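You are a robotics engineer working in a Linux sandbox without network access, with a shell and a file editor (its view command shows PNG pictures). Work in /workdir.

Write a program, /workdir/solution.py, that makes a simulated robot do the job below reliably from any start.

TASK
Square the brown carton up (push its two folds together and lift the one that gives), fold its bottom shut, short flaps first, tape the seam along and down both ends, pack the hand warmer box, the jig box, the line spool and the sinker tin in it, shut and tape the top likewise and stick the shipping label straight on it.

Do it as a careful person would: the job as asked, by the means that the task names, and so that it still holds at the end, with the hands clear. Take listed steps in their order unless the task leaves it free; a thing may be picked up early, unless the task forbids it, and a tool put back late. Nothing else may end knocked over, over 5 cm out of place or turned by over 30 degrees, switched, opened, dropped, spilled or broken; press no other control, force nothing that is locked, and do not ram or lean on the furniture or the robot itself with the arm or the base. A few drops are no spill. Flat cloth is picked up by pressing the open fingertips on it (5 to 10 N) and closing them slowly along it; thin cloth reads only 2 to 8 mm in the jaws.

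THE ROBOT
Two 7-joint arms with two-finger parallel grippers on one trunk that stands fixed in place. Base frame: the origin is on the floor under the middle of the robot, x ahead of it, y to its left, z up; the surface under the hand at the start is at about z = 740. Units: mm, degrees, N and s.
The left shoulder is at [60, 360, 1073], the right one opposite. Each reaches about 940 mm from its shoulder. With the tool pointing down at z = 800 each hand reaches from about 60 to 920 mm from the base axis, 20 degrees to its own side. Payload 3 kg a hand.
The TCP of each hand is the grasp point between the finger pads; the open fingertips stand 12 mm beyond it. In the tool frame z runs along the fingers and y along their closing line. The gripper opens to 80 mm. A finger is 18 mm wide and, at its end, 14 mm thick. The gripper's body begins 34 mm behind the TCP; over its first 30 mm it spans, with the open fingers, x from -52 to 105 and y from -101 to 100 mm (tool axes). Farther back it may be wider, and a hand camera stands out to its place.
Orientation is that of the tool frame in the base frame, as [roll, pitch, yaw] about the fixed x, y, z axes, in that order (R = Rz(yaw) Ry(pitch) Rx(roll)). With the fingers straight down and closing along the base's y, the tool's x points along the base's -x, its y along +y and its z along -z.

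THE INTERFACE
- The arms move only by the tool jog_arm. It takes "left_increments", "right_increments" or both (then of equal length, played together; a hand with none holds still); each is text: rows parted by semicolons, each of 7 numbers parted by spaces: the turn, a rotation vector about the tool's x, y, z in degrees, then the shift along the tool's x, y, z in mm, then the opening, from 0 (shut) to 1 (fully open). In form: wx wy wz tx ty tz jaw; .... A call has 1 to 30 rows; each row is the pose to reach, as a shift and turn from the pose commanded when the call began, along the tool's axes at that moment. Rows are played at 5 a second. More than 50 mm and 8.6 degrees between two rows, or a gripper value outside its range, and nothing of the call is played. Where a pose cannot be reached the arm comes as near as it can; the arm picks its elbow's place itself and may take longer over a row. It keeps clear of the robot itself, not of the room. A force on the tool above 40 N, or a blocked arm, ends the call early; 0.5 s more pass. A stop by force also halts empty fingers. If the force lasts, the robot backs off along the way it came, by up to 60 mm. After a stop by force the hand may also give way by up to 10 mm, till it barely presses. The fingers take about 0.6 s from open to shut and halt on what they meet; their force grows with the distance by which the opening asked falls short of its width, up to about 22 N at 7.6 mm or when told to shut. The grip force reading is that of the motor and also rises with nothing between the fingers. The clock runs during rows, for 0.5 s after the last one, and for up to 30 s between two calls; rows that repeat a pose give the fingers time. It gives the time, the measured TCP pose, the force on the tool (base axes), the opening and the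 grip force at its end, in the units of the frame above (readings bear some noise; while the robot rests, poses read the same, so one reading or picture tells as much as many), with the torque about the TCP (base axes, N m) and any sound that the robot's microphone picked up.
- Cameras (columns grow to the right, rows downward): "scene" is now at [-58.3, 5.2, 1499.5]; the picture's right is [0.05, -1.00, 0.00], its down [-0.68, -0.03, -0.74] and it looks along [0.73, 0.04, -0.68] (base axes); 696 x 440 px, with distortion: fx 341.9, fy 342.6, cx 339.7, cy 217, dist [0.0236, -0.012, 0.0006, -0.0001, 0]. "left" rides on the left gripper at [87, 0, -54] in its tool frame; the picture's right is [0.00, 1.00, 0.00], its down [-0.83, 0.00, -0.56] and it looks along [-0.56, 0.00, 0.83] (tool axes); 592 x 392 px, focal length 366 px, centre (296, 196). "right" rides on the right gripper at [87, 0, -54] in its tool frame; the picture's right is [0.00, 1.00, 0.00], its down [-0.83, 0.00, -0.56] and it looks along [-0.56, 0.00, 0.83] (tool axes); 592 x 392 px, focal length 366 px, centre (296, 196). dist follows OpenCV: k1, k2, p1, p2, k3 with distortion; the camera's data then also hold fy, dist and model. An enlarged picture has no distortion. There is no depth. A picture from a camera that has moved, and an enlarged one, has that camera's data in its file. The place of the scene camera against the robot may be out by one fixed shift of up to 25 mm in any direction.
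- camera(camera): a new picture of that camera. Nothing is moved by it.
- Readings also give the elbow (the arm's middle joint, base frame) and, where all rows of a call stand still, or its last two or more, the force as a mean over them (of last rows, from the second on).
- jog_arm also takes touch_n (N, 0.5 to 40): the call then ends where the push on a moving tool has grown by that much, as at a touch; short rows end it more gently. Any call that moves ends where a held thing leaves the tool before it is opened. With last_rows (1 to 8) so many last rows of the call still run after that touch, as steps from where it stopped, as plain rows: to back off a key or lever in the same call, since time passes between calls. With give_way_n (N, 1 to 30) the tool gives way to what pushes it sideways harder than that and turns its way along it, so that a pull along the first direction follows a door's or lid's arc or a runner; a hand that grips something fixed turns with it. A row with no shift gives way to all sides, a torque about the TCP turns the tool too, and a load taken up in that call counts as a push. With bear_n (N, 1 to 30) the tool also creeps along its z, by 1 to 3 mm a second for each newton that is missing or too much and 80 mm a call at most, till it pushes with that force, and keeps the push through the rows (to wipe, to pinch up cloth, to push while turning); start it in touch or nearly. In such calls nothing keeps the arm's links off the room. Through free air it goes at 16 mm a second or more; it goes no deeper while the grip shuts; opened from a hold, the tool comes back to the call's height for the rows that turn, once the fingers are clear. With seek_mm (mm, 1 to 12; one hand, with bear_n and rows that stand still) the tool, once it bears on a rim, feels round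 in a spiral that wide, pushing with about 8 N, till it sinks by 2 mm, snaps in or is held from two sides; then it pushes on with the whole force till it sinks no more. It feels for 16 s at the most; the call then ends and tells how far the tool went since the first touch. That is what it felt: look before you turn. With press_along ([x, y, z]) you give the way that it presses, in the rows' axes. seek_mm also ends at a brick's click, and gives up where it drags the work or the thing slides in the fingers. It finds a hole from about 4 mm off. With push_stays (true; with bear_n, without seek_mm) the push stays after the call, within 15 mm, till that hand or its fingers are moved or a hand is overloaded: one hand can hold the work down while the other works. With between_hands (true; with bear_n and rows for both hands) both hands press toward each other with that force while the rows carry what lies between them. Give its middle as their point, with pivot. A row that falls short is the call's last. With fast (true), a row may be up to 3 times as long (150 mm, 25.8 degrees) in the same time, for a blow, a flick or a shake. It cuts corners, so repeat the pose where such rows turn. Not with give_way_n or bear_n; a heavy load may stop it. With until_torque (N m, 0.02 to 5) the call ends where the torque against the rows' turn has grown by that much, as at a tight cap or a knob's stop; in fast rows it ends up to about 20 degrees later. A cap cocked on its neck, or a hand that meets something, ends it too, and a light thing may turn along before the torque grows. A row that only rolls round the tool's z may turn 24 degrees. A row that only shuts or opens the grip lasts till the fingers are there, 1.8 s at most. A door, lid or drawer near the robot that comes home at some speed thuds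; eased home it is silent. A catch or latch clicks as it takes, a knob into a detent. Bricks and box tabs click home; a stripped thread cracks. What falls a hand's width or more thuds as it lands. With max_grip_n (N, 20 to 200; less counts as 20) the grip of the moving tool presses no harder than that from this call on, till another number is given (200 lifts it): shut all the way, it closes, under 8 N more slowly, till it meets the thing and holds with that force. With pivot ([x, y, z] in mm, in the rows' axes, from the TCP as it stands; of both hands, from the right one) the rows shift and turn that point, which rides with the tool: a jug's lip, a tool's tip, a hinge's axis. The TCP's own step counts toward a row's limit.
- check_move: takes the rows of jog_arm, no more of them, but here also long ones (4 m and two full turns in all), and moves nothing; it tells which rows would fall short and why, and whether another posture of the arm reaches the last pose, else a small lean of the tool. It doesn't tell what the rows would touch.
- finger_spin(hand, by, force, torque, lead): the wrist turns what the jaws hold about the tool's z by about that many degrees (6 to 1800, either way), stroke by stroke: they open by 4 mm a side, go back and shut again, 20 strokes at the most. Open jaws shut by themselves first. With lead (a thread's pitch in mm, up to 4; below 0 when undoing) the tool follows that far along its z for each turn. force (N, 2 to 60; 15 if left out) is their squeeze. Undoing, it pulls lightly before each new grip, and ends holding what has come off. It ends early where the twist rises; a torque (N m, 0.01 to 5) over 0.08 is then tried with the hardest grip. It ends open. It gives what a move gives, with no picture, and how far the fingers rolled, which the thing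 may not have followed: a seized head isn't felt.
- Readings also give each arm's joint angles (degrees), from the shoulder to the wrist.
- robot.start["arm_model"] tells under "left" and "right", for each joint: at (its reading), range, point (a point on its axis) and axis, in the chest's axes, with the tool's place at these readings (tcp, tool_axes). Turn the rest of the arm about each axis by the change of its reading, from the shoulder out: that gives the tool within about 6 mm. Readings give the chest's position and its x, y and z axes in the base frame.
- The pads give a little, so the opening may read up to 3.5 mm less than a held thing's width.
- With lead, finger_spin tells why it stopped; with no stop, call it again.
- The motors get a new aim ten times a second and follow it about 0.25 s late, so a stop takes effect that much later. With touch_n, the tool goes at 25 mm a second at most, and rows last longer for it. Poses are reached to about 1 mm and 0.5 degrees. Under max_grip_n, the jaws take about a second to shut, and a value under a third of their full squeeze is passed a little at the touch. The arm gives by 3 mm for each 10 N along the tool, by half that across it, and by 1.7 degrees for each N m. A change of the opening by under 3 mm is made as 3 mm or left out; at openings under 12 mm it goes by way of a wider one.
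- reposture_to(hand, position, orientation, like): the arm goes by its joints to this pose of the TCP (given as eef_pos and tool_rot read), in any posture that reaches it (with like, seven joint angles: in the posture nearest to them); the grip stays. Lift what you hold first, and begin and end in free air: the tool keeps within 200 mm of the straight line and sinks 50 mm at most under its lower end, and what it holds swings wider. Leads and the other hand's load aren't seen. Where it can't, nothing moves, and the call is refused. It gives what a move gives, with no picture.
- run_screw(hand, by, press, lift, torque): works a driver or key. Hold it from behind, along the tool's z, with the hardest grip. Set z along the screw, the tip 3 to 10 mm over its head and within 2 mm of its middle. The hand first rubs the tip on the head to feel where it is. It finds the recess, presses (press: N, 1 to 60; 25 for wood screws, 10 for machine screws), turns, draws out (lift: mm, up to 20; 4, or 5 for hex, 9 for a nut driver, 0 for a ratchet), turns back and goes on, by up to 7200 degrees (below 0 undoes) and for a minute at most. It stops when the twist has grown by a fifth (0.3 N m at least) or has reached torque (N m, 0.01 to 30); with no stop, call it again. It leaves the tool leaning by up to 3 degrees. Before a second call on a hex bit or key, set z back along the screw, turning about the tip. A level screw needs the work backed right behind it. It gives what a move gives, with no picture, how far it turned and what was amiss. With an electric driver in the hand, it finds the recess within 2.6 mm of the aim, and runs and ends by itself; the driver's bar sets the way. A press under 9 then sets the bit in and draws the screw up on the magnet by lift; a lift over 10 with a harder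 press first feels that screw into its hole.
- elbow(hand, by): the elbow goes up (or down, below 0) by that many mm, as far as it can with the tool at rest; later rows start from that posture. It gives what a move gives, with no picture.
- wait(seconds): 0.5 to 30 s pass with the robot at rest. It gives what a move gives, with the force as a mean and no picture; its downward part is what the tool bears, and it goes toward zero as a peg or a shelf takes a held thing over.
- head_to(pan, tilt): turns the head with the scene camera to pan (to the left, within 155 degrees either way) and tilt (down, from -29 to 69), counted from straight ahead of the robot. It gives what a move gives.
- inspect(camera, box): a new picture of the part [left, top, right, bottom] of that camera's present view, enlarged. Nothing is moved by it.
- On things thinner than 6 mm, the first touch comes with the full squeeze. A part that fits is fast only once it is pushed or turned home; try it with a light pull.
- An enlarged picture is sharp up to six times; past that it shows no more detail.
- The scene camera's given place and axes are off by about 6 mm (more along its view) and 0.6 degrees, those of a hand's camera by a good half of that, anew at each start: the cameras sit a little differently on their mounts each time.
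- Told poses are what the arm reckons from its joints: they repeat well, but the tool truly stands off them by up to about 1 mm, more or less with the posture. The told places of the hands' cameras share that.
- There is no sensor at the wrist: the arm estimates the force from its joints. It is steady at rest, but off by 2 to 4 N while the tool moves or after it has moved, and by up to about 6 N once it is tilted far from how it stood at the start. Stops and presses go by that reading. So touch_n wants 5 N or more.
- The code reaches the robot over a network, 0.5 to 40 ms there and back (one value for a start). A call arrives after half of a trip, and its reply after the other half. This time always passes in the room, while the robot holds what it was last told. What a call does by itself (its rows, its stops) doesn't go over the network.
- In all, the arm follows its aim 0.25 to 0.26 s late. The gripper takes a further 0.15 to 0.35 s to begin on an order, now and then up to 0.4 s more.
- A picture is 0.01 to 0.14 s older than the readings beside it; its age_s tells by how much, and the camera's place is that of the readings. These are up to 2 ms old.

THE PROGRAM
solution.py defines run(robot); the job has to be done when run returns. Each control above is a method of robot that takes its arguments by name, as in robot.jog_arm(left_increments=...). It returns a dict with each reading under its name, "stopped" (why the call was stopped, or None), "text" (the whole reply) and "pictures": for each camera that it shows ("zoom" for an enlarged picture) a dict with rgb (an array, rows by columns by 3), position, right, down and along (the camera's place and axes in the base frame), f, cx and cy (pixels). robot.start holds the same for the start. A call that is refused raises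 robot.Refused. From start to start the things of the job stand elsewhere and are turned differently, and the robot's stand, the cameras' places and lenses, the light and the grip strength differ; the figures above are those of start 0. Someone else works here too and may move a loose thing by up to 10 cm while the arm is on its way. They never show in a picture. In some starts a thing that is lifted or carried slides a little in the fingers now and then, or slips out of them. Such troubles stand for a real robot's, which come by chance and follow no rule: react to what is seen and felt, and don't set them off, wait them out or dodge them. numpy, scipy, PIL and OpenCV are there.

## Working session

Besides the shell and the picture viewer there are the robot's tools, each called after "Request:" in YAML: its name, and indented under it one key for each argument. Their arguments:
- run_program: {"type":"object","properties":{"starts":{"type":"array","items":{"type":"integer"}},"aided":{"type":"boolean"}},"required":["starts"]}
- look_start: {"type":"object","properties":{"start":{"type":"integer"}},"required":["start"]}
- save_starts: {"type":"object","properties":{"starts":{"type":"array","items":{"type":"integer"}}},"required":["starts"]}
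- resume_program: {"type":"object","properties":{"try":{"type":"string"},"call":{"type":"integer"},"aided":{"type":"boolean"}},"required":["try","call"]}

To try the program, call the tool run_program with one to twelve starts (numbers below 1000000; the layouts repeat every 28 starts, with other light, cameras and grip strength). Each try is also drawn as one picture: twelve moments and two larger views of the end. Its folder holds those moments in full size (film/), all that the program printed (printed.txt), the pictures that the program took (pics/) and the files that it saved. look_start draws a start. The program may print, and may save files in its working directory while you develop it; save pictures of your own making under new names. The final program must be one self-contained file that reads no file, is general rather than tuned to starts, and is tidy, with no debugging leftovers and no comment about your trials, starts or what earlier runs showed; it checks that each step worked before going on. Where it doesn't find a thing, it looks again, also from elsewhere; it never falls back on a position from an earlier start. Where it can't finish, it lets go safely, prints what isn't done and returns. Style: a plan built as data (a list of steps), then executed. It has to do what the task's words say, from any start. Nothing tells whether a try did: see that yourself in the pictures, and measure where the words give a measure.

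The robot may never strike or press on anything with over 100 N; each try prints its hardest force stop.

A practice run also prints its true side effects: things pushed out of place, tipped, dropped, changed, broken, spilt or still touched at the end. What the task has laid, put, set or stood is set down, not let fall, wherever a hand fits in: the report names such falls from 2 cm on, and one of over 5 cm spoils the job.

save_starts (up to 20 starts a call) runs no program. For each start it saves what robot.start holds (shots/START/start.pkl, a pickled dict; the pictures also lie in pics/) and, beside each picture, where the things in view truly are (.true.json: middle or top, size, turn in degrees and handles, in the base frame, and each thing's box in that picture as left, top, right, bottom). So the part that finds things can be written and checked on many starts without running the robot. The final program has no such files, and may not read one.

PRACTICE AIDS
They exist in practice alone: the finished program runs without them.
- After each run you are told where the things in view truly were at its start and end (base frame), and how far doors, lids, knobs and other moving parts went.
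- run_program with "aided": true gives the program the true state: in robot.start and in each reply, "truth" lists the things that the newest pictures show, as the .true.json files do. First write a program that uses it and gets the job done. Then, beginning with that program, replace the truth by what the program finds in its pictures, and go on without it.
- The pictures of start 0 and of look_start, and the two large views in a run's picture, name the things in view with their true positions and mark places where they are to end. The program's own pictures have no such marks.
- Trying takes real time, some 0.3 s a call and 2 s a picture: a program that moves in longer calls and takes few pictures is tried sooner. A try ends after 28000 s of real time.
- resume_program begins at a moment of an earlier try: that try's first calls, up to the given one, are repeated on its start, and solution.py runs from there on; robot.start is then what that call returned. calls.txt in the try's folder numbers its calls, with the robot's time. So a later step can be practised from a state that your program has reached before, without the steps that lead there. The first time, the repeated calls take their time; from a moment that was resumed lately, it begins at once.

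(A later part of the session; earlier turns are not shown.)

Request:
run_program:
  starts: [122,123,124,125,126,127,128,129]

```text
start 122: the program ran to its end; ended at 1106 s after 641 calls; force stops 0; side effects: hand warmer box was let fall 2 cm into its place; jig box was let fall 2 cm into its place; sinker tin was let fall 3 cm into its place; picture: runs/096_start122/film.png
truly, at the start (base frame, mm): brown carton middle [650.0, -125.0, 742.0], turned -90.0 degrees; hand warmer box middle [586.0, 55.0, 757.0], turned -170.0 degrees; brown carton inside top [605.0, -125.0, 818.0], turned -90.0 degrees; jig box middle [756.0, 296.0, 753.0], turned 80.0 degrees; line spool middle [704.0, 166.0, 752.0], turned 14.0 degrees; sinker tin middle [532.0, 143.0, 754.0], turned 32.0 degrees; shipping label middle [792.0, 116.0, 815.0], turned -82.0 degrees; brown carton back wall middle [650.0, -275.0, 751.0], turned to 178.0 degrees (shut 90.0, open 0.0); brown carton back bottom flap middle [561.0, -275.0, 751.0], turned to 0.0 degrees (shut 90.0, open 0.0); brown carton right bottom flap middle [565.0, -300.0, 744.0], turned to -0.0 degrees (shut 90.0, open 0.0); brown carton back top flap middle [739.0, -275.0, 751.0], turned to 0.0 degrees (shut 90.0, open 0.0); blue tape gun middle [687.0, -526.0, 769.0], turned 11.0 degrees; brown carton front bottom flap middle [561.0, -125.0, 742.0], turned to 0.0 degrees (shut 90.0, open 0.0); brown carton left wall middle [650.0, -100.0, 748.0], turned to 2.0 degrees (shut 90.0, open 0.0); brown carton left bottom flap middle [565.0, -100.0, 748.0], turned to 0.0 degrees (shut 90.0, open 0.0); brown carton front top flap middle [739.0, -125.0, 742.0], turned to 0.0 degrees (shut 90.0, open 0.0)
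truly, at the end (base frame, mm): brown carton middle [651.0, -65.0, 792.0], turned -81.0 degrees; shipping label middle [605.0, -72.0, 845.0], turned -171.0 degrees
truly, parts that move: brown carton back wall turns from 90 (shut) to 0 (open) degrees: 178 at the start, 45 to 178 on the way, 90.5 at the end; brown carton back bottom flap turns from 90 (shut) to 0 (open) degrees: 0 at the start, -2.9 to 90.3 on the way, 90 at the end; brown carton right bottom flap turns from 90 (shut) to 0 (open) degrees: -0 at the start, -0 to 140.9 on the way, 89.7 at the end; brown carton back top flap turns from 90 (shut) to 0 (open) degrees: 0 at the start, -87.1 to 90.3 on the way, 90 at the end; brown carton front bottom flap turns from 90 (shut) to 0 (open) degrees: 0 at the start, 0 to 90.3 on the way, 90 at the end; brown carton left wall turns from 90 (shut) to 0 (open) degrees: 2 at the start, 2 to 135.1 on the way, 89.5 at the end; brown carton left bottom flap turns from 90 (shut) to 0 (open) degrees: 0 at the start, 0 to 140.8 on the way, 89.7 at the end; brown carton front top flap turns from 90 (shut) to 0 (open) degrees: 0 at the start, -84.7 to 90.3 on the way, 90.2 at the end
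The carton is packed, taped and labelled.

start 123: the program ran to its end; ended at 1108 s after 677 calls; force stops 0; side effects: hand warmer box was let fall 2 cm into its place; jig box was let fall 2 cm into its place; picture: runs/096_start123/film.png
truly, at the start (base frame, mm): brown carton middle [700.0, -275.0, 742.0], turned -90.0 degrees; hand warmer box middle [611.0, 72.0, 757.0], turned 1.0 degrees; brown carton inside top [655.0, -275.0, 818.0], turned -90.0 degrees; jig box middle [726.0, -76.0, 753.0], turned 175.0 degrees; line spool middle [584.0, -88.0, 752.0], turned 121.0 degrees; sinker tin middle [700.0, 13.0, 754.0], turned -162.0 degrees; shipping label middle [831.0, 5.0, 815.0], turned -95.0 degrees; brown carton left bottom flap middle [615.0, -250.0, 748.0], turned to 0.0 degrees (shut 90.0, open 0.0); brown carton front bottom flap middle [611.0, -275.0, 742.0], turned to 0.0 degrees (shut 90.0, open 0.0); brown carton back bottom flap middle [611.0, -425.0, 751.0], turned to 0.0 degrees (shut 90.0, open 0.0); brown carton left wall middle [700.0, -250.0, 748.0], turned to 2.0 degrees (shut 90.0, open 0.0); brown carton back wall middle [700.0, -425.0, 751.0], turned to 178.0 degrees (shut 90.0, open 0.0)
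truly, at the end (base frame, mm): brown carton middle [691.0, -44.0, 792.0], turned -60.0 degrees; hand warmer box middle [618.0, -27.0, 764.0], turned -132.0 degrees; brown carton inside top [625.0, -82.0, 748.0], turned -60.0 degrees; jig box middle [647.0, -142.0, 760.0], turned -132.0 degrees; line spool middle [584.0, -96.0, 758.0], turned 179.0 degrees; sinker tin middle [752.0, 71.0, 764.0], turned -3.0 degrees; shipping label middle [831.0, 5.0, 815.0], turned -95.0 degrees
truly, parts that move: brown carton left bottom flap turns from 90 (shut) to 0 (open) degrees: 0 at the start, 0 to 140.8 on the way, 89.7 at the end; brown carton front bottom flap turns from 90 (shut) to 0 (open) degrees: 0 at the start, 0 to 90.3 on the way, 90.1 at the end; brown carton back bottom flap turns from 90 (shut) to 0 (open) degrees: 0 at the start, -2.9 to 90.3 on the way, 90 at the end; brown carton left wall turns from 90 (shut) to 0 (open) degrees: 2 at the start, 2 to 135.1 on the way, 88.9 at the end; brown carton back wall turns from 90 (shut) to 0 (open) degrees: 178 at the start, 45 to 178 on the way, 91.1 at the end; brown carton left top flap turns from 90 (shut) to 0 (open) degrees: 0 at the start, -80.2 to 0 on the way, -37.3 at the end; brown carton front top flap turns from 90 (shut) to 0 (open) degrees: 0 at the start, -95.2 to 1.3 on the way, -65 at the end; brown carton back top flap turns from 90 (shut) to 0 (open) degrees: 0 at the start, -87.1 to 1.7 on the way, -50.4 at the end
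tape the bottom: stopped (right hand): the held thing left the tool; the commanded pose is now the measured one
pack the hand warmer box: stopped in row 1 (left hand): the held thing left the tool; the commanded pose is now the measured one
pack the sinker tin: stopped (left hand): the held thing left the tool; the commanded pose is now the measured one
pack the sinker tin: a hand ran into something
pack the sinker tin: a hand ran into something
pack the sinker tin: a hand ran into something
pack the sinker tin: a hand ran into something
pack the sinker tin: a hand ran into something
pack the sinker tin: a hand ran into something
pack the sinker tin: a hand ran into something
Not done: pack the sinker tin; fold the short top flaps; fold the long top flaps; tape the top; stick the label on; put the tape gun back

start 124: the program ran to its end; ended at 1089 s after 632 calls; force stops 0; side effects: hand warmer box was let fall 2 cm into its place; sinker tin was let fall 3 cm into its place; picture: runs/096_start124/film.png
truly, at the start (base frame, mm): brown carton middle [700.0, -175.0, 742.0], turned -90.0 degrees; hand warmer box middle [683.0, 18.0, 757.0], turned -171.0 degrees; brown carton inside top [655.0, -175.0, 818.0], turned -90.0 degrees; jig box middle [566.0, -10.0, 753.0], turned -88.0 degrees; line spool middle [615.0, 132.0, 752.0], turned 141.0 degrees; sinker tin middle [811.0, 192.0, 754.0], turned 108.0 degrees; shipping label middle [871.0, 37.0, 815.0], turned -123.0 degrees; brown carton left bottom flap middle [615.0, -150.0, 748.0], turned to 0.0 degrees (shut 90.0, open 0.0); brown carton front bottom flap middle [611.0, -175.0, 742.0], turned to 0.0 degrees (shut 90.0, open 0.0); brown carton back bottom flap middle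 [611.0, -325.0, 751.0], turned to 0.0 degrees (shut 90.0, open 0.0); brown carton left wall middle [700.0, -150.0, 748.0], turned to 2.0 degrees (shut 90.0, open 0.0); brown carton back wall middle [700.0, -325.0, 751.0], turned to 178.0 degrees (shut 90.0, open 0.0); brown carton left top flap middle [785.0, -150.0, 748.0], turned to 0.0 degrees (shut 90.0, open 0.0); brown carton front top flap middle [789.0, -175.0, 742.0], turned to 0.0 degrees (shut 90.0, open 0.0)
truly, at the end (base frame, mm): brown carton middle [703.0, -17.0, 792.0], turned -61.0 degrees; shipping label middle [660.0, -38.0, 845.0], turned -151.0 degrees
truly, parts that move: brown carton left bottom flap turns from 90 (shut) to 0 (open) degrees: 0 at the start, 0 to 146 on the way, 89.7 at the end; brown carton front bottom flap turns from 90 (shut) to 0 (open) degrees: 0 at the start, 0 to 90.3 on the way, 90 at the end; brown carton back bottom flap turns from 90 (shut) to 0 (open) degrees: 0 at the start, -2.9 to 90.3 on the way, 90 at the end; brown carton left wall turns from 90 (shut) to 0 (open) degrees: 2 at the start, 2 to 135.1 on the way, 89.8 at the end; brown carton back wall turns from 90 (shut) to 0 (open) degrees: 178 at the start, 45 to 178 on the way, 90.2 at the end; brown carton left top flap turns from 90 (shut) to 0 (open) degrees: 0 at the start, -80.6 to 137.6 on the way, 90 at the end; brown carton front top flap turns from 90 (shut) to 0 (open) degrees: 0 at the start, -84.9 to 90.3 on the way, 90.3 at the end; brown carton right bottom flap turns from 90 (shut) to 0 (open) degrees: -0 at the start, -0 to 141.6 on the way, 89.7 at the end
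The carton is packed, taped and labelled.

start 125: the program ran to its end; ended at 1141 s after 662 calls; force stops 0; side effects: hand warmer box was let fall 2 cm into its place; picture: runs/096_start125/film.png
truly, at the start (base frame, mm): brown carton middle [700.0, -125.0, 742.0], turned -90.0 degrees; hand warmer box middle [728.0, 46.0, 757.0], turned -140.0 degrees; brown carton inside top [655.0, -125.0, 818.0], turned -90.0 degrees; jig box middle [605.0, 95.0, 753.0], turned -9.0 degrees; line spool middle [735.0, 255.0, 752.0], turned 15.0 degrees; sinker tin middle [602.0, 243.0, 754.0], turned 167.0 degrees; shipping label middle [832.0, 136.0, 815.0], turned -96.0 degrees; brown carton back bottom flap middle [611.0, -275.0, 751.0], turned to 0.0 degrees (shut 90.0, open 0.0); brown carton right bottom flap middle [615.0, -300.0, 744.0], turned to -0.0 degrees (shut 90.0, open 0.0); brown carton back wall middle [700.0, -275.0, 751.0], turned to 178.0 degrees (shut 90.0, open 0.0); brown carton front bottom flap middle [611.0, -125.0, 742.0], turned to 0.0 degrees (shut 90.0, open 0.0); brown carton left bottom flap middle [615.0, -100.0, 748.0], turned to 0.0 degrees (shut 90.0, open 0.0); brown carton back top flap middle [789.0, -275.0, 751.0], turned to 0.0 degrees (shut 90.0, open 0.0); brown carton left wall middle [700.0, -100.0, 748.0], turned to 2.0 degrees (shut 90.0, open 0.0); brown carton front top flap middle [789.0, -125.0, 742.0], turned to 0.0 degrees (shut 90.0, open 0.0); label feeder middle [858.0, 134.0, 777.0], turned -96.0 degrees
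truly, at the end (base frame, mm): brown carton middle [690.0, -19.0, 792.0], turned -61.0 degrees; shipping label middle [648.0, -41.0, 845.0], turned -152.0 degrees
truly, parts that move: brown carton back bottom flap turns from 90 (shut) to 0 (open) degrees: 0 at the start, -2.9 to 90.3 on the way, 90 at the end; brown carton right bottom flap turns from 90 (shut) to 0 (open) degrees: -0 at the start, -0 to 143.3 on the way, 89.7 at the end; brown carton back wall turns from 90 (shut) to 0 (open) degrees: 178 at the start, 45 to 178 on the way, 90.6 at the end; brown carton front bottom flap turns from 90 (shut) to 0 (open) degrees: 0 at the start, 0 to 90.3 on the way, 90 at the end; brown carton left bottom flap turns from 90 (shut) to 0 (open) degrees: 0 at the start, 0 to 142.6 on the way, 89.7 at the end; brown carton back top flap turns from 90 (shut) to 0 (open) degrees: 0 at the start, -86.7 to 90.3 on the way, 90.1 at the end; brown carton left wall turns from 90 (shut) to 0 (open) degrees: 2 at the start, 2 to 135.1 on the way, 89.4 at the end; brown carton front top flap turns from 90 (shut) to 0 (open) degrees: 0 at the start, -85.1 to 90.3 on the way, 90.3 at the end
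square the carton up: stopped in row 4 (left hand): the held thing left the tool; the commanded pose is now the measured one
pack the line spool: stopped in row 4 (left hand): the held thing left the tool; the commanded pose is now the measured one
The carton is packed, taped and labelled.

start 126: the program ran to its end; ended at 1127 s after 672 calls; force stops 0; side effects: hand warmer box was let fall 2 cm into its place; jig box was let fall 2 cm into its place; sinker tin was let fall 2 cm into its place; picture: runs/096_start126/film.png
truly, at the start (base frame, mm): brown carton middle [698.0, -166.0, 742.0], turned -85.0 degrees; hand warmer box middle [609.0, 2.0, 757.0], turned 73.0 degrees; brown carton inside top [654.0, -171.0, 818.0], turned -85.0 degrees; jig box middle [492.0, 48.0, 753.0], turned -170.0 degrees; line spool middle [489.0, 226.0, 752.0], turned -120.0 degrees; sinker tin middle [618.0, 207.0, 754.0], turned 88.0 degrees; shipping label middle [720.0, 108.0, 815.0], turned -112.0 degrees; brown carton front bottom flap middle [610.0, -175.0, 742.0], turned to 0.0 degrees (shut 90.0, open 0.0); brown carton left bottom flap middle [611.0, -149.0, 748.0], turned to 0.0 degrees (shut 90.0, open 0.0); brown carton back bottom flap middle [624.0, -324.0, 751.0], turned to 0.0 degrees (shut 90.0, open 0.0); brown carton right bottom flap middle [630.0, -349.0, 744.0], turned to -0.0 degrees (shut 90.0, open 0.0); brown carton left wall middle [696.0, -141.0, 748.0], turned to 2.0 degrees (shut 90.0, open 0.0); label feeder middle [744.0, 98.0, 777.0], turned -112.0 degrees; brown carton back wall middle [712.0, -316.0, 751.0], turned to 178.0 degrees (shut 90.0, open 0.0); blue tape gun middle [636.0, -487.0, 769.0], turned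 -8.0 degrees; brown carton left top flap middle [780.0, -133.0, 748.0], turned to 0.0 degrees (shut 90.0, open 0.0)
truly, at the end (base frame, mm): brown carton middle [665.0, -22.0, 792.0], turned -64.0 degrees; shipping label middle [624.0, -42.0, 845.0], turned -154.0 degrees
truly, parts that move: brown carton front bottom flap turns from 90 (shut) to 0 (open) degrees: 0 at the start, 0 to 90.3 on the way, 90 at the end; brown carton left bottom flap turns from 90 (shut) to 0 (open) degrees: 0 at the start, 0 to 148 on the way, 89.7 at the end; brown carton back bottom flap turns from 90 (shut) to 0 (open) degrees: 0 at the start, -2.8 to 90.3 on the way, 90 at the end; brown carton right bottom flap turns from 90 (shut) to 0 (open) degrees: -0 at the start, -0 to 141.5 on the way, 89.7 at the end; brown carton left wall turns from 90 (shut) to 0 (open) degrees: 2 at the start, 2 to 135.1 on the way, 89.4 at the end; brown carton back wall turns from 90 (shut) to 0 (open) degrees: 178 at the start, 45 to 178 on the way, 90.6 at the end; brown carton left top flap turns from 90 (shut) to 0 (open) degrees: 0 at the start, -81 to 138.6 on the way, 90 at the end; brown carton front top flap turns from 90 (shut) to 0 (open) degrees: 0 at the start, -84.7 to 90.3 on the way, 90.3 at the end
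tape the top: stopped (right hand): the held thing left the tool; the commanded pose is now the measured one
The carton is packed, taped and labelled.

start 127: the program ran to its end; ended at 1125 s after 655 calls; force stops 0; side effects: hand warmer box was let fall 2 cm into its place; line spool was let fall 3 cm into its place; sinker tin was let fall 2 cm into its place; picture: runs/096_start127/film.png
truly, at the start (base frame, mm): brown carton middle [700.0, -125.0, 742.0], turned -90.0 degrees; hand warmer box middle [614.0, 36.0, 757.0], turned -102.0 degrees; brown carton inside top [655.0, -125.0, 818.0], turned -90.0 degrees; jig box middle [608.0, 190.0, 753.0], turned -160.0 degrees; line spool middle [590.0, 301.0, 752.0], turned -114.0 degrees; sinker tin middle [768.0, 291.0, 754.0], turned 5.0 degrees; shipping label middle [840.0, 55.0, 815.0], turned -66.0 degrees; brown carton back wall middle [700.0, -275.0, 751.0], turned to 178.0 degrees (shut 90.0, open 0.0); brown carton back bottom flap middle [611.0, -275.0, 751.0], turned to 0.0 degrees (shut 90.0, open 0.0); brown carton front bottom flap middle [611.0, -125.0, 742.0], turned to 0.0 degrees (shut 90.0, open 0.0); brown carton left wall middle [700.0, -100.0, 748.0], turned to 2.0 degrees (shut 90.0, open 0.0); brown carton left bottom flap middle [615.0, -100.0, 748.0], turned to 0.0 degrees (shut 90.0, open 0.0); brown carton back top flap middle [789.0, -275.0, 751.0], turned to 0.0 degrees (shut 90.0, open 0.0); brown carton front top flap middle [789.0, -125.0, 742.0], turned to 0.0 degrees (shut 90.0, open 0.0); brown carton left top flap middle [785.0, -100.0, 748.0], turned to 0.0 degrees (shut 90.0, open 0.0); blue tape gun middle [811.0, -517.0, 769.0], turned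 18.0 degrees
truly, at the end (base frame, mm): shipping label middle [700.0, -179.0, 845.0], turned -161.0 degrees
truly, parts that move: brown carton back wall turns from 90 (shut) to 0 (open) degrees: 178 at the start, 45 to 178 on the way, 90.5 at the end; brown carton back bottom flap turns from 90 (shut) to 0 (open) degrees: 0 at the start, -2.9 to 90.3 on the way, 90 at the end; brown carton front bottom flap turns from 90 (shut) to 0 (open) degrees: 0 at the start, 0 to 90.3 on the way, 90 at the end; brown carton left wall turns from 90 (shut) to 0 (open) degrees: 2 at the start, 2 to 135.1 on the way, 89.5 at the end; brown carton left bottom flap turns from 90 (shut) to 0 (open) degrees: 0 at the start, 0 to 139.4 on the way, 89.7 at the end; brown carton back top flap turns from 90 (shut) to 0 (open) degrees: 0 at the start, -87 to 90.3 on the way, 90 at the end; brown carton front top flap turns from 90 (shut) to 0 (open) degrees: 0 at the start, -84.7 to 90.3 on the way, 90.2 at the end; brown carton left top flap turns from 90 (shut) to 0 (open) degrees: 0 at the start, -80 to 138.7 on the way, 89.9 at the end
tape the bottom: stopped in row 4 (right hand): the held thing left the tool; the commanded pose is now the measured one
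The carton is packed, taped and labelled.

start 128: the program ran to its end; ended at 1112 s after 641 calls; force stops 0; side effects: hand warmer box was let fall 2 cm into its place; jig box was let fall 2 cm into its place; line spool was let fall 3 cm into its place; sinker tin was let fall 3 cm into its place; picture: runs/096_start128/film.png
truly, at the start (base frame, mm): brown carton middle [661.0, -128.0, 742.0], turned -94.0 degrees; hand warmer box middle [726.0, 51.0, 757.0], turned 23.0 degrees; brown carton inside top [617.0, -125.0, 818.0], turned -94.0 degrees; jig box middle [682.0, 162.0, 753.0], turned -63.0 degrees; line spool middle [579.0, 145.0, 752.0], turned -45.0 degrees; sinker tin middle [678.0, 290.0, 754.0], turned 6.0 degrees; shipping label middle [851.0, 141.0, 815.0], turned -108.0 degrees; brown carton back bottom flap middle [563.0, -272.0, 751.0], turned to 0.0 degrees (shut 90.0, open 0.0); brown carton front bottom flap middle [573.0, -122.0, 742.0], turned to 0.0 degrees (shut 90.0, open 0.0); brown carton left bottom flap middle [578.0, -97.0, 748.0], turned to 0.0 degrees (shut 90.0, open 0.0); brown carton back wall middle [651.0, -277.0, 751.0], turned to 178.0 degrees (shut 90.0, open 0.0); brown carton left wall middle [663.0, -103.0, 748.0], turned to 2.0 degrees (shut 90.0, open 0.0); brown carton back top flap middle [740.0, -283.0, 751.0], turned to 0.0 degrees (shut 90.0, open 0.0); brown carton left top flap middle [748.0, -108.0, 748.0], turned to 0.0 degrees (shut 90.0, open 0.0); brown carton front top flap middle [750.0, -134.0, 742.0], turned to 0.0 degrees (shut 90.0, open 0.0)
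truly, at the end (base frame, mm): brown carton middle [706.0, -23.0, 792.0], turned -60.0 degrees; shipping label middle [666.0, -44.0, 845.0], turned -151.0 degrees
truly, parts that move: brown carton back bottom flap turns from 90 (shut) to 0 (open) degrees: 0 at the start, -2.9 to 90.3 on the way, 90 at the end; brown carton front bottom flap turns from 90 (shut) to 0 (open) degrees: 0 at the start, 0 to 90.3 on the way, 90 at the end; brown carton left bottom flap turns from 90 (shut) to 0 (open) degrees: 0 at the start, 0 to 142.9 on the way, 89.7 at the end; brown carton back wall turns from 90 (shut) to 0 (open) degrees: 178 at the start, 45 to 178 on the way, 90.3 at the end; brown carton left wall turns from 90 (shut) to 0 (open) degrees: 2 at the start, 2 to 135.1 on the way, 89.7 at the end; brown carton back top flap turns from 90 (shut) to 0 (open) degrees: 0 at the start, -87 to 90.3 on the way, 90 at the end; brown carton left top flap turns from 90 (shut) to 0 (open) degrees: 0 at the start, -80.6 to 138.6 on the way, 90 at the end; brown carton front top flap turns from 90 (shut) to 0 (open) degrees: 0 at the start, -84.9 to 90.3 on the way, 90.3 at the end
pack the sinker tin: stopped (left hand): the held thing left the tool; the commanded pose is now the measured one
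The carton is packed, taped and labelled.

start 129: the program ran to its end; ended at 1167 s after 678 calls; force stops 0; side effects: line spool was let fall 3 cm into its place; sinker tin was let fall 2 cm into its place; picture: runs/096_start129/film.png
truly, at the start (base frame, mm): brown carton middle [650.0, -275.0, 742.0], turned -90.0 degrees; hand warmer box middle [680.0, 5.0, 757.0], turned -10.0 degrees; brown carton inside top [605.0, -275.0, 818.0], turned -90.0 degrees; jig box middle [527.0, -56.0, 753.0], turned -78.0 degrees; line spool middle [608.0, -93.0, 752.0], turned 11.0 degrees; sinker tin middle [553.0, 138.0, 754.0], turned -57.0 degrees; shipping label middle [824.0, -81.0, 815.0], turned -104.0 degrees; brown carton back bottom flap middle [561.0, -425.0, 751.0], turned to 0.0 degrees (shut 90.0, open 0.0); brown carton front bottom flap middle [561.0, -275.0, 742.0], turned to 0.0 degrees (shut 90.0, open 0.0); brown carton left bottom flap middle [565.0, -250.0, 748.0], turned to 0.0 degrees (shut 90.0, open 0.0); brown carton back wall middle [650.0, -425.0, 751.0], turned to 178.0 degrees (shut 90.0, open 0.0); brown carton left wall middle [650.0, -250.0, 748.0], turned to 2.0 degrees (shut 90.0, open 0.0); brown carton left top flap middle [735.0, -250.0, 748.0], turned to 0.0 degrees (shut 90.0, open 0.0); brown carton back top flap middle [739.0, -425.0, 751.0], turned to 0.0 degrees (shut 90.0, open 0.0); brown carton front top flap middle [739.0, -275.0, 742.0], turned to 0.0 degrees (shut 90.0, open 0.0)
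truly, at the end (base frame, mm): brown carton middle [671.0, -178.0, 792.0], turned -62.0 degrees; shipping label middle [629.0, -197.0, 845.0], turned -153.0 degrees; brown carton back top flap middle [570.0, -233.0, 843.0], turned to 90.0 degrees (shut 90.0, open 0.0); brown carton right top flap middle [633.0, -270.0, 839.0], turned to 89.9 degrees (shut 90.0, open 0.0)
truly, parts that move: brown carton back bottom flap turns from 90 (shut) to 0 (open) degrees: 0 at the start, -2.9 to 90.3 on the way, 90 at the end; brown carton front bottom flap turns from 90 (shut) to 0 (open) degrees: 0 at the start, 0 to 90.3 on the way, 90 at the end; brown carton left bottom flap turns from 90 (shut) to 0 (open) degrees: 0 at the start, 0 to 141.2 on the way, 89.7 at the end; brown carton back wall turns from 90 (shut) to 0 (open) degrees: 178 at the start, 45 to 178 on the way, 90.6 at the end; brown carton left wall turns from 90 (shut) to 0 (open) degrees: 2 at the start, 2 to 135.1 on the way, 89.4 at the end; brown carton left top flap turns from 90 (shut) to 0 (open) degrees: 0 at the start, -80.1 to 138.7 on the way, 89.9 at the end; brown carton back top flap turns from 90 (shut) to 0 (open) degrees: 0 at the start, -87.4 to 90.3 on the way, 90 at the end; brown carton front top flap turns from 90 (shut) to 0 (open) degrees: 0 at the start, -84.8 to 90.3 on the way, 90.2 at the end
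The carton is packed, taped and labelled.
```

View /workdir/runs/096_start123/film.png

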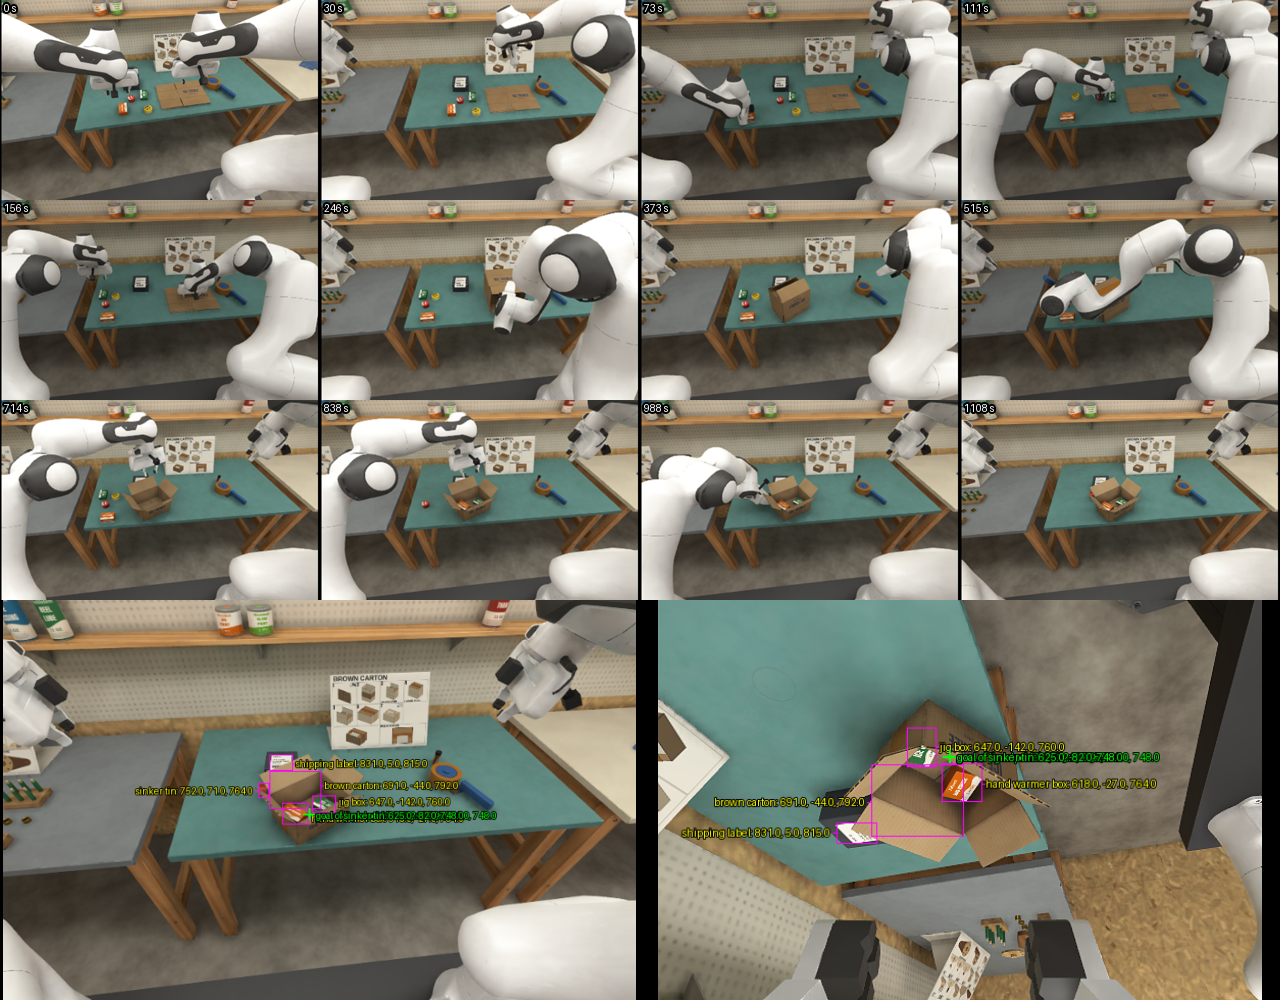

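View /workdir/runs/095_start145/film.png

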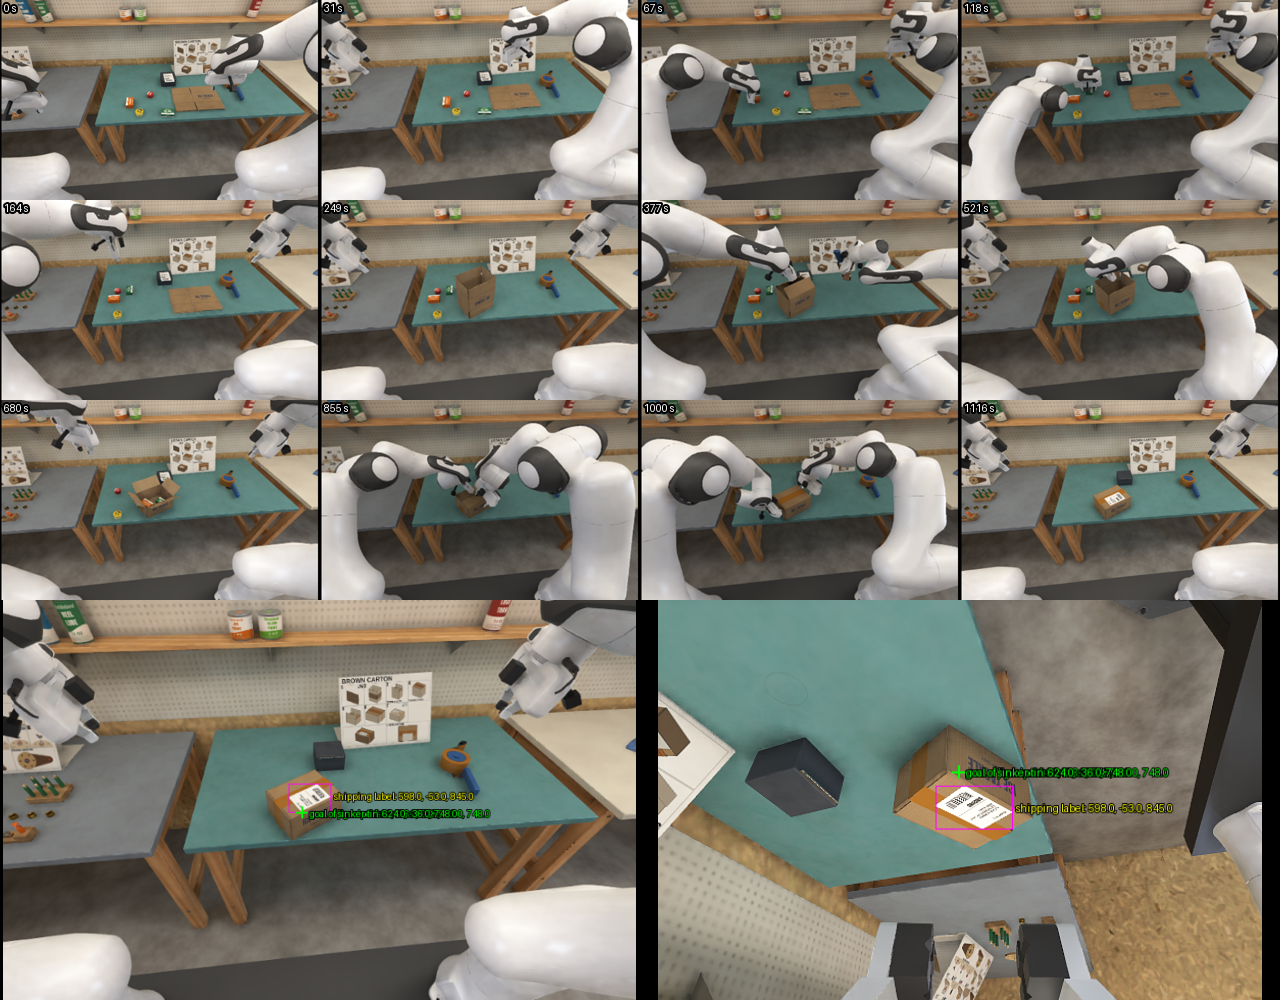

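```bash
cd /workdir; sed -n 1,400p src/e_work.py | sed -n 172,300p
```

```text
        return (gap_to(ground, self.mover.boxes(ignore=(name, CARTON))) > room
                and gap_to(ground, self.mover.boxes(ignore=(name, CARTON, *ITEMS))) > 2.5 * room
                and all(any(self.hand_room(pose, boxes) > 4 for pose in self.grasps(key, self.spots[key]))
                        for key in {*ITEMS} & {*self.spots} - {name}))

    # ---- taking and putting

    @staticmethod
    def hand_for(name):
        return "right" if name == GUN else "left"

    @staticmethod
    def grasps(name, spot, rolls=(0,), grasp=GUN_GRASP):
        if name == GUN:
            return [gun_grasp_pose(spot, grasp, roll) for roll in rolls]
        item = ITEMS[name]
        return [item_grasp(item, spot, turn, roll) for roll in rolls
                for turn in range(0, 360, 30 if item.round else 180)]

    @staticmethod
    def hand_room(pose, boxes):
        """The gap between obstacles and a hand that comes straight down to a pose."""
        balls = placed(hand_balls(pose.jaw), pose.p, pose.R)
        return gap_to(np.vstack([balls + (0, 0, up, 0) for up in range(0, 131, 26)]), boxes)

    def best_grasp(self, name, poses):
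        """Worth and index of the pose with room for the hand, within easy reach, and upright if it can be."""
        hand, boxes = self.hand_for(name), self.mover.boxes(ignore=(name,))
        carton = self.mover.obstacles[CARTON]
        worths = [min(self.hand_room(pose, boxes), self.hand_room(pose, carton) / 2, 8) * 3
                  - 50 * abs(pose.R[2, 1]) - angle_between(pose.R, DOWN) / 30 for pose in poses]
        worths = self.mover.whim(len(poses)) + worths
        return max((worths[k] + min(self.mover.choose(**{hand: [poses[k].raised(130), poses[k]]})[0], 15), k)
                   for k in np.argsort(worths)[::-1][:8])

    def leeway(self, name, *where):
        """The margin of room and of reach at the best of some grasps."""
        poses = self.grasps(name, *where)
        pose = poses[self.best_grasp(name, poses)[1]]
        return min(self.hand_room(pose, self.mover.boxes(ignore=(name,))) + 2,
                   self.mover.choose(**{self.hand_for(name): [pose.raised(130), pose]})[0] + 5)

    def suits(self, name, spot):
        return all(self.leeway(name, spot, (0,), grasp) >= 0 for grasp in (GUN_GRASP, self.grasp))

    def is_clear(self, name, spot, avoid, gap):
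        """Whether a thing there is out of the way, and can be taken while the carton stands open."""
        spots = [self.site] + [self.carton] * (self.form.z == UPRIGHT)
        spread = [carton_box(spot.level(UPRIGHT), 58, 72) for spot in spots]
        return (gap_to(avoid, self.boxes(name, spot)) > gap
                and max(self.hand_room(pose, spread) for pose in self.grasps(name, spot)) > gap + 10)

    @staticmethod
    def thickness(name):
        return GUN_WIDTH if name == GUN else ITEMS[name].width if name in ITEMS else 0

    def holds(self, hand):
        return self.mover.gap(hand) > self.thickness(self.held[hand]) - 6

    def check_hold(self, hand):
        if not self.holds(hand):
            raise Trouble("the %s isn't in the fingers" % self.held[hand])

    def topple(self, name):
        """Lays a thing that has landed on its edge flat again; the gun goes on its plate."""
        hand, spot, boxes = self.hand_for(name), self.spots[name], self.mover.boxes(ignore=(name,))
        R = yawed(spot.yaw) @ self.tipped[name].rest
        if name == GUN:
            middle, thickness, ways = spot.p + R @ ROLL, ROLL_WIDTH, [-R[:, 2]]
            boxes += self.mover.obstacles[GUN][:2]
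        else:
            middle, thickness, ways = spot.p, ITEMS[name].height, [-R[:, 2], R[:, 2]]
        scripts = [topple_script(hand, middle, thickness, way, side) for way in ways for side in (1, -1)]
        worths = [min(self.margin(script), gap_to(sweep(script), boxes) + 15) for script in scripts]
        if DEV: print('topple',np.round(worths))
        if max(worths) < -4:
            self.draw_out(name)
        else:
            self.mover.perform(scripts[np.argmax(worths)])
            self.forget(name)

    def top_of(self, name):
        spot, kind = self.spots[name], self.tipped.get(name, KINDS[name])
        if name != GUN:
            return spot.at(up=kind.z - TABLE)
        roll = spot.p + yawed(spot.yaw) @ kind.rest @ ROLL
        return roll + Z * (55 if kind.on_edge else 27 if name in self.tipped else 23)

    def draw_out(self, name):
        """Draws a thing that the fingers can't get round to where they can."""
        def way_room(end):
            return min(gap_to(footprint(box._replace(centre=box.centre + (end.p - spot.p) * share)), boxes)
                       for box in self.boxes(name, spot) for share in (0.3, 0.65, 1))

        def worth(end):
            grasps = self.gun_grasps() if name == GUN else [None]
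            return max(self.leeway(name, end, ROLLS, grasp) for grasp in grasps) - math.dist(end.p, spot.p) / 40

        hand, spot, boxes = self.hand_for(name), self.spots[name], self.mover.boxes(ignore=(name,))
        top = self.top_of(name)
        ends = [spot._replace(p=spot.p + heading(way) * length) for way in range(0, 360, 30) for length in (60, 120)]
        ends = [end for end in ends if self.on_table(end.p) > 70 and way_room(end) >= min(way_room(spot), 0)]
        shift = max(ends, key=worth, default=spot).p - spot.p
        scripts = [draw_script(hand, top, shift, yaw, lean) for lean in (10, 25, 40, 55) for yaw in range(0, 360, 30)]
        worths = [min(gap_to(sweep(script), boxes), 8) + min(self.margin(script), 10) for script in scripts]
        script = scripts[np.argmax(self.mover.whim(len(scripts)) + worths)]
        if DEV: print('draw',spot.p.round(),round(spot.yaw),top.round(),shift.round(),len(ends),round(max(worths)),round(self.margin(script)))
        if not ends or self.margin(script) < -4:
            self.forget(name)
            raise Trouble("the %s lies where the hand can't get at it" % name)
        self.mover.perform(script)
        self.cramped.discard(name)
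        if not self.examine(name, top + shift):
            self.forget(name)

    def approach(self, name, rolls):
        """Brings the open hand close over a thing, looking on the way; its grasp, or None if it isn't there."""
        def grasps():
            return self.grasps(name, self.spots[name], rolls, self.grasp)

        def stays(within):
            spot = self.spots[name]
            if not self.locate(name, [self.eyes.whole(hand)]):
                self.forget(name)
                return False
            return math.dist(self.spots[name].p, spot.p) < within and abs(self.spots[name].yaw - spot.yaw) < within

        mover, hand = self.mover, self.hand_for(name)
        choice = self.best_grasp(name, grasps())[1]
```

```bash
cd /workdir && tail -n 125 runs/096_start123/calls.txt | cut -c1-150 | awk '{print $1,$2,$3,$4,$5,$6,$7}' | paste - - - | head -50; sed -n 300,440p src/e_work.py
```

```text
553 874.3 s camera   	554 876.0 s reposture_to   	555 877.9 s reposture_to   
556 879.7 s reposture_to   	557 879.7 s inspect   	558 879.7 s camera   
559 879.8 s camera   	560 879.8 s inspect   	561 881.7 s reposture_to   
562 883.6 s reposture_to   	563 885.5 s reposture_to   	564 885.5 s camera   
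565 887.3 s reposture_to   	566 889.1 s reposture_to   	567 889.1 s camera   
568 895.0 s jog_arm   	569 896.9 s reposture_to   	570 898.7 s reposture_to   
571 900.2 s reposture_to   	572 906.1 s jog_arm   	573 907.5 s jog_arm   
574 912.0 s jog_arm   	575 913.1 s jog_arm   	576 914.2 s jog_arm   
577 914.2 s inspect   	578 916.1 s reposture_to   	579 917.9 s reposture_to   
580 917.9 s camera   	581 919.8 s reposture_to   	582 921.6 s reposture_to   
583 921.6 s camera   	584 926.5 s reposture_to   	585 928.1 s reposture_to   
586 934.0 s jog_arm   	587 935.9 s jog_arm   	588 938.2 s jog_arm   
589 940.0 s reposture_to   	590 941.8 s reposture_to   	591 943.7 s reposture_to   
592 943.7 s inspect   	593 943.7 s inspect   	594 943.8 s inspect   
595 944.5 s inspect   	596 950.1 s jog_arm   	597 951.9 s reposture_to   
598 953.7 s reposture_to   	599 955.6 s reposture_to   	600 961.4 s jog_arm   
601 963.1 s jog_arm   	602 965.4 s jog_arm   	603 967.1 s reposture_to   
604 968.8 s reposture_to   	605 970.5 s reposture_to   	606 970.5 s inspect   
607 970.6 s inspect   	608 970.6 s inspect   	609 971.4 s inspect   
610 977.5 s jog_arm   	611 979.2 s reposture_to   	612 980.9 s reposture_to   
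613 982.5 s reposture_to   	614 988.4 s jog_arm   	615 990.1 s jog_arm   
616 992.4 s jog_arm   	617 994.2 s reposture_to   	618 996.0 s reposture_to   
619 997.9 s reposture_to   	620 997.9 s inspect   	621 997.9 s inspect   
622 997.9 s inspect   	623 998.4 s inspect   	624 1003.3 s jog_arm   
625 1005.0 s reposture_to   	626 1006.8 s reposture_to   	627 1008.6 s reposture_to   
628 1014.9 s jog_arm   	629 1016.8 s jog_arm   	630 1019.1 s jog_arm   
631 1021.0 s reposture_to   	632 1022.8 s reposture_to   	633 1024.5 s reposture_to   
634 1024.5 s inspect   	635 1024.5 s inspect   	636 1024.5 s inspect   
637 1025.5 s inspect   	638 1031.7 s jog_arm   	639 1033.5 s reposture_to   
640 1035.2 s reposture_to   	641 1036.9 s reposture_to   	642 1042.8 s jog_arm   
643 1044.5 s jog_arm   	644 1047.0 s jog_arm   	645 1048.7 s reposture_to   
646 1050.5 s reposture_to   	647 1052.1 s reposture_to   	648 1053.7 s reposture_to   
649 1053.7 s inspect   	650 1053.7 s inspect   	651 1053.7 s inspect   
652 1054.3 s inspect   	653 1058.5 s jog_arm   	654 1060.3 s reposture_to   
655 1062.1 s reposture_to   	656 1063.9 s reposture_to   	657 1069.8 s jog_arm   
658 1071.7 s jog_arm   	659 1074.0 s jog_arm   	660 1076.0 s reposture_to   
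661 1077.7 s reposture_to   	662 1079.4 s reposture_to   	663 1079.4 s inspect   
664 1079.4 s inspect   	665 1079.5 s inspect   	666 1080.2 s inspect   
667 1085.1 s jog_arm   	668 1086.9 s reposture_to   	669 1088.5 s reposture_to   
670 1090.1 s reposture_to   	671 1091.8 s reposture_to   	672 1097.5 s jog_arm   
673 1099.4 s jog_arm   	674 1101.7 s jog_arm   	675 1104.2 s reposture_to   
676 1106.0 s reposture_to   	677 1107.9 s reposture_to   	
        choice = self.best_grasp(name, grasps())[1]
        grasp = grasps()[choice]
        mover.begin(**{hand: [grasp.raised(170 if name == GUN else 130), grasp]})
        if not stays(12):
            return None
        spot, grasp = self.spots[name], grasps()[choice]
        mover.move(**{hand: [grasp.raised(100), grasp.raised(40)]}, step=30)
        if name not in self.tipped and not stays(8):
            mover.shift(hand, Z * 100)
            return None
        self.note(name, spot)
        return grasp

    def pick_up(self, name, rolls):
        """Lifts a thing; False if it wasn't where it had been."""
        mover, hand = self.mover, self.hand_for(name)
        grasp = self.approach(name, rolls)
        if not grasp:
            return False
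        if mover.move(**{hand: [grasp]}, touch=9):
            if mover.aim[hand].p[2] > grasp.p[2] + (2 if name == GUN else 5):
                self.cramped.add(name)
                raise Trouble("the hand came down on something beside the %s" % name)
            mover.shift(hand, Z)
        mover.grip(**{hand: 0.0})
        if abs(mover.gap(hand) - self.thickness(name)) > 6:
            mover.grip(**{hand: grasp.jaw})
            raise Trouble("the fingers missed the %s" % name)
        self.held[hand], self.taken_from[name] = name, self.spots[name]
        self.cramped.discard(name)
        if name == GUN:
            self.gun_home = self.spots[GUN] if self.gun_at_home else self.gun_home
            self.gun_at_home, self.gun_seen = False, self.eyes.whole(hand)
        self.forget(name)
        mover.load[hand] = gun_load(self.grasp) if name == GUN else item_load(ITEMS[name])
        mover.shift(hand, Z * 30, step=8)
        mover.shift(hand, Z * 100, step=25)
        self.check_hold(hand)
        return True

    def turning_place(self):
        """Scripts for turning the gun over, low above a free part of the table if they can be."""
        boxes = self.mover.boxes()
        places = itertools.product((1020, 1100, 1180), range(-200, 401, 75), range(450, 701, 50), (80, 110), (1, -1))
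        for z, y, x, yaw, side in places:
            handle = Spot(vec(x, y, z), yaw)
            if self.on_table(handle.p) > 70 and self.extent.distance(handle.level(TABLE).p) > 110:
                scripts = turning_scripts(handle, side)
                room = np.vstack([sweep(sum(scripts, [])), rod(handle.p, handle.at(up=-130), 90)])
                if gap_to(room, boxes) > 25 and self.margin(sum(scripts, [])) > 6:
                    return scripts
        raise Trouble("there is no room to turn the tape gun over")

    def turn_gun_over(self):
        give, take_back, leave = self.turning_place()
        self.mover.begin(**outline(give + take_back))
        self.check_hold("right")
        for script, hand in ((give[1:], "left"), (take_back, "right")):
            self.mover.perform(script, True)
            self.held[hand] = GUN
            self.check_hold(hand)
            self.let_go(other(hand), 0.6)
        self.grasp = overturned(self.grasp)
        self.mover.load["right"] = gun_load(self.grasp)
        self.mover.perform(leave, True)

    def gun_grasps(self):
        return OVERTURNED_GRASPS if GUN in self.tipped else GUN_GRASPS

    def rearrange(self, name):
        """Gets a thing that can't be taken in the usual way to a better place; the gun by another grasp."""
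        def leeway(grasp):
            return min(self.leeway(GUN, self.spots[GUN], ROLLS, grasp), 5)

        if name == GUN:
            self.grasp = max(self.gun_grasps(), key=leeway)
        if name != GUN or leeway(self.grasp) < 5 * (name in self.cramped):
            self.draw_out(name)
        elif self.pick_up(GUN, ROLLS):
            if self.grasp is OVERTURNED_GRASPS[0]:
                self.turn_gun_over()
            self.put_down(GUN)

    def take(self, name):
        rolls = (0,) if name == GUN else ROLLS
        for _ in range(8):
            if name in self.held.values():
                return
            self.grasp = GUN_GRASP
            if name not in self.spots:
                self.find(name)
            if name in self.tipped and self.tipped[name].on_edge:
                self.topple(name)
            elif name in self.tipped or self.leeway(name, self.spots[name], rolls) < 6 * (name in self.cramped):
                self.rearrange(name)
            else:
                self.pick_up(name, rolls)
        if name not in self.held.values():
            raise Trouble("the %s can't be taken" % name)

    def let_go(self, hand, jaw):
        self.mover.grip(**{hand: jaw})
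        self.held[hand] = self.mover.load[hand] = None

    def put(self, name, spot):
        mover, hand = self.mover, self.hand_for(name)
        poses = self.grasps(name, spot, (0,), self.grasp)
        pose = poses[self.best_grasp(name, poses)[1]]
        shut = pose.opened(0.0)
        mover.begin(**{hand: [shut.raised(130), shut]})
        self.check_hold(hand)
        mover.move(**{hand: [shut.raised(30)]}, step=25)
        mover.move(**{hand: [shut.raised(-8 if name == GUN else -1)]}, touch=8)
        self.let_go(hand, pose.jaw)
        if name == GUN and is_overturned(self.grasp):
            self.tipped[GUN] = rests(GUN)[-1]
        self.note(name, spot)
        mover.shift(hand, Z * 40, step=15)
        mover.shift(hand, Z * (130 if name == GUN else 90))
        if not self.locate(name, [self.eyes.whole(hand)]) or math.dist(self.spots[name].p, spot.p) > 25:
            raise Trouble("the %s isn't where it was put" % name)
        self.gun_at_home |= spot is self.gun_home and name not in self.tipped

    def resting_place(self, name):
        """A place out of the way for a thing; the gun's own, unless that is needed or hard to reach."""
        avoid = np.vstack([self.reserved, footprint(self.extent)])
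        if name == GUN and gap_to(avoid, gun_boxes(self.gun_home)) > 5 and self.suits(GUN, self.gun_home):
            return self.gun_home
        return self.free_spot(name, avoid)

    def put_down(self, name):
        self.put(name, self.resting_place(name))

    def make_room(self, *balls):
        """Moves loose things out of the given room, and out of the room that is reserved."""
        avoid = np.vstack([self.reserved, *balls])
        for _ in range(8):
            names = [name for name in (*ITEMS, GUN) if name in self.spots
                     and not self.is_clear(name, self.spots[name], avoid, 5)]
            if not names:
                return
```

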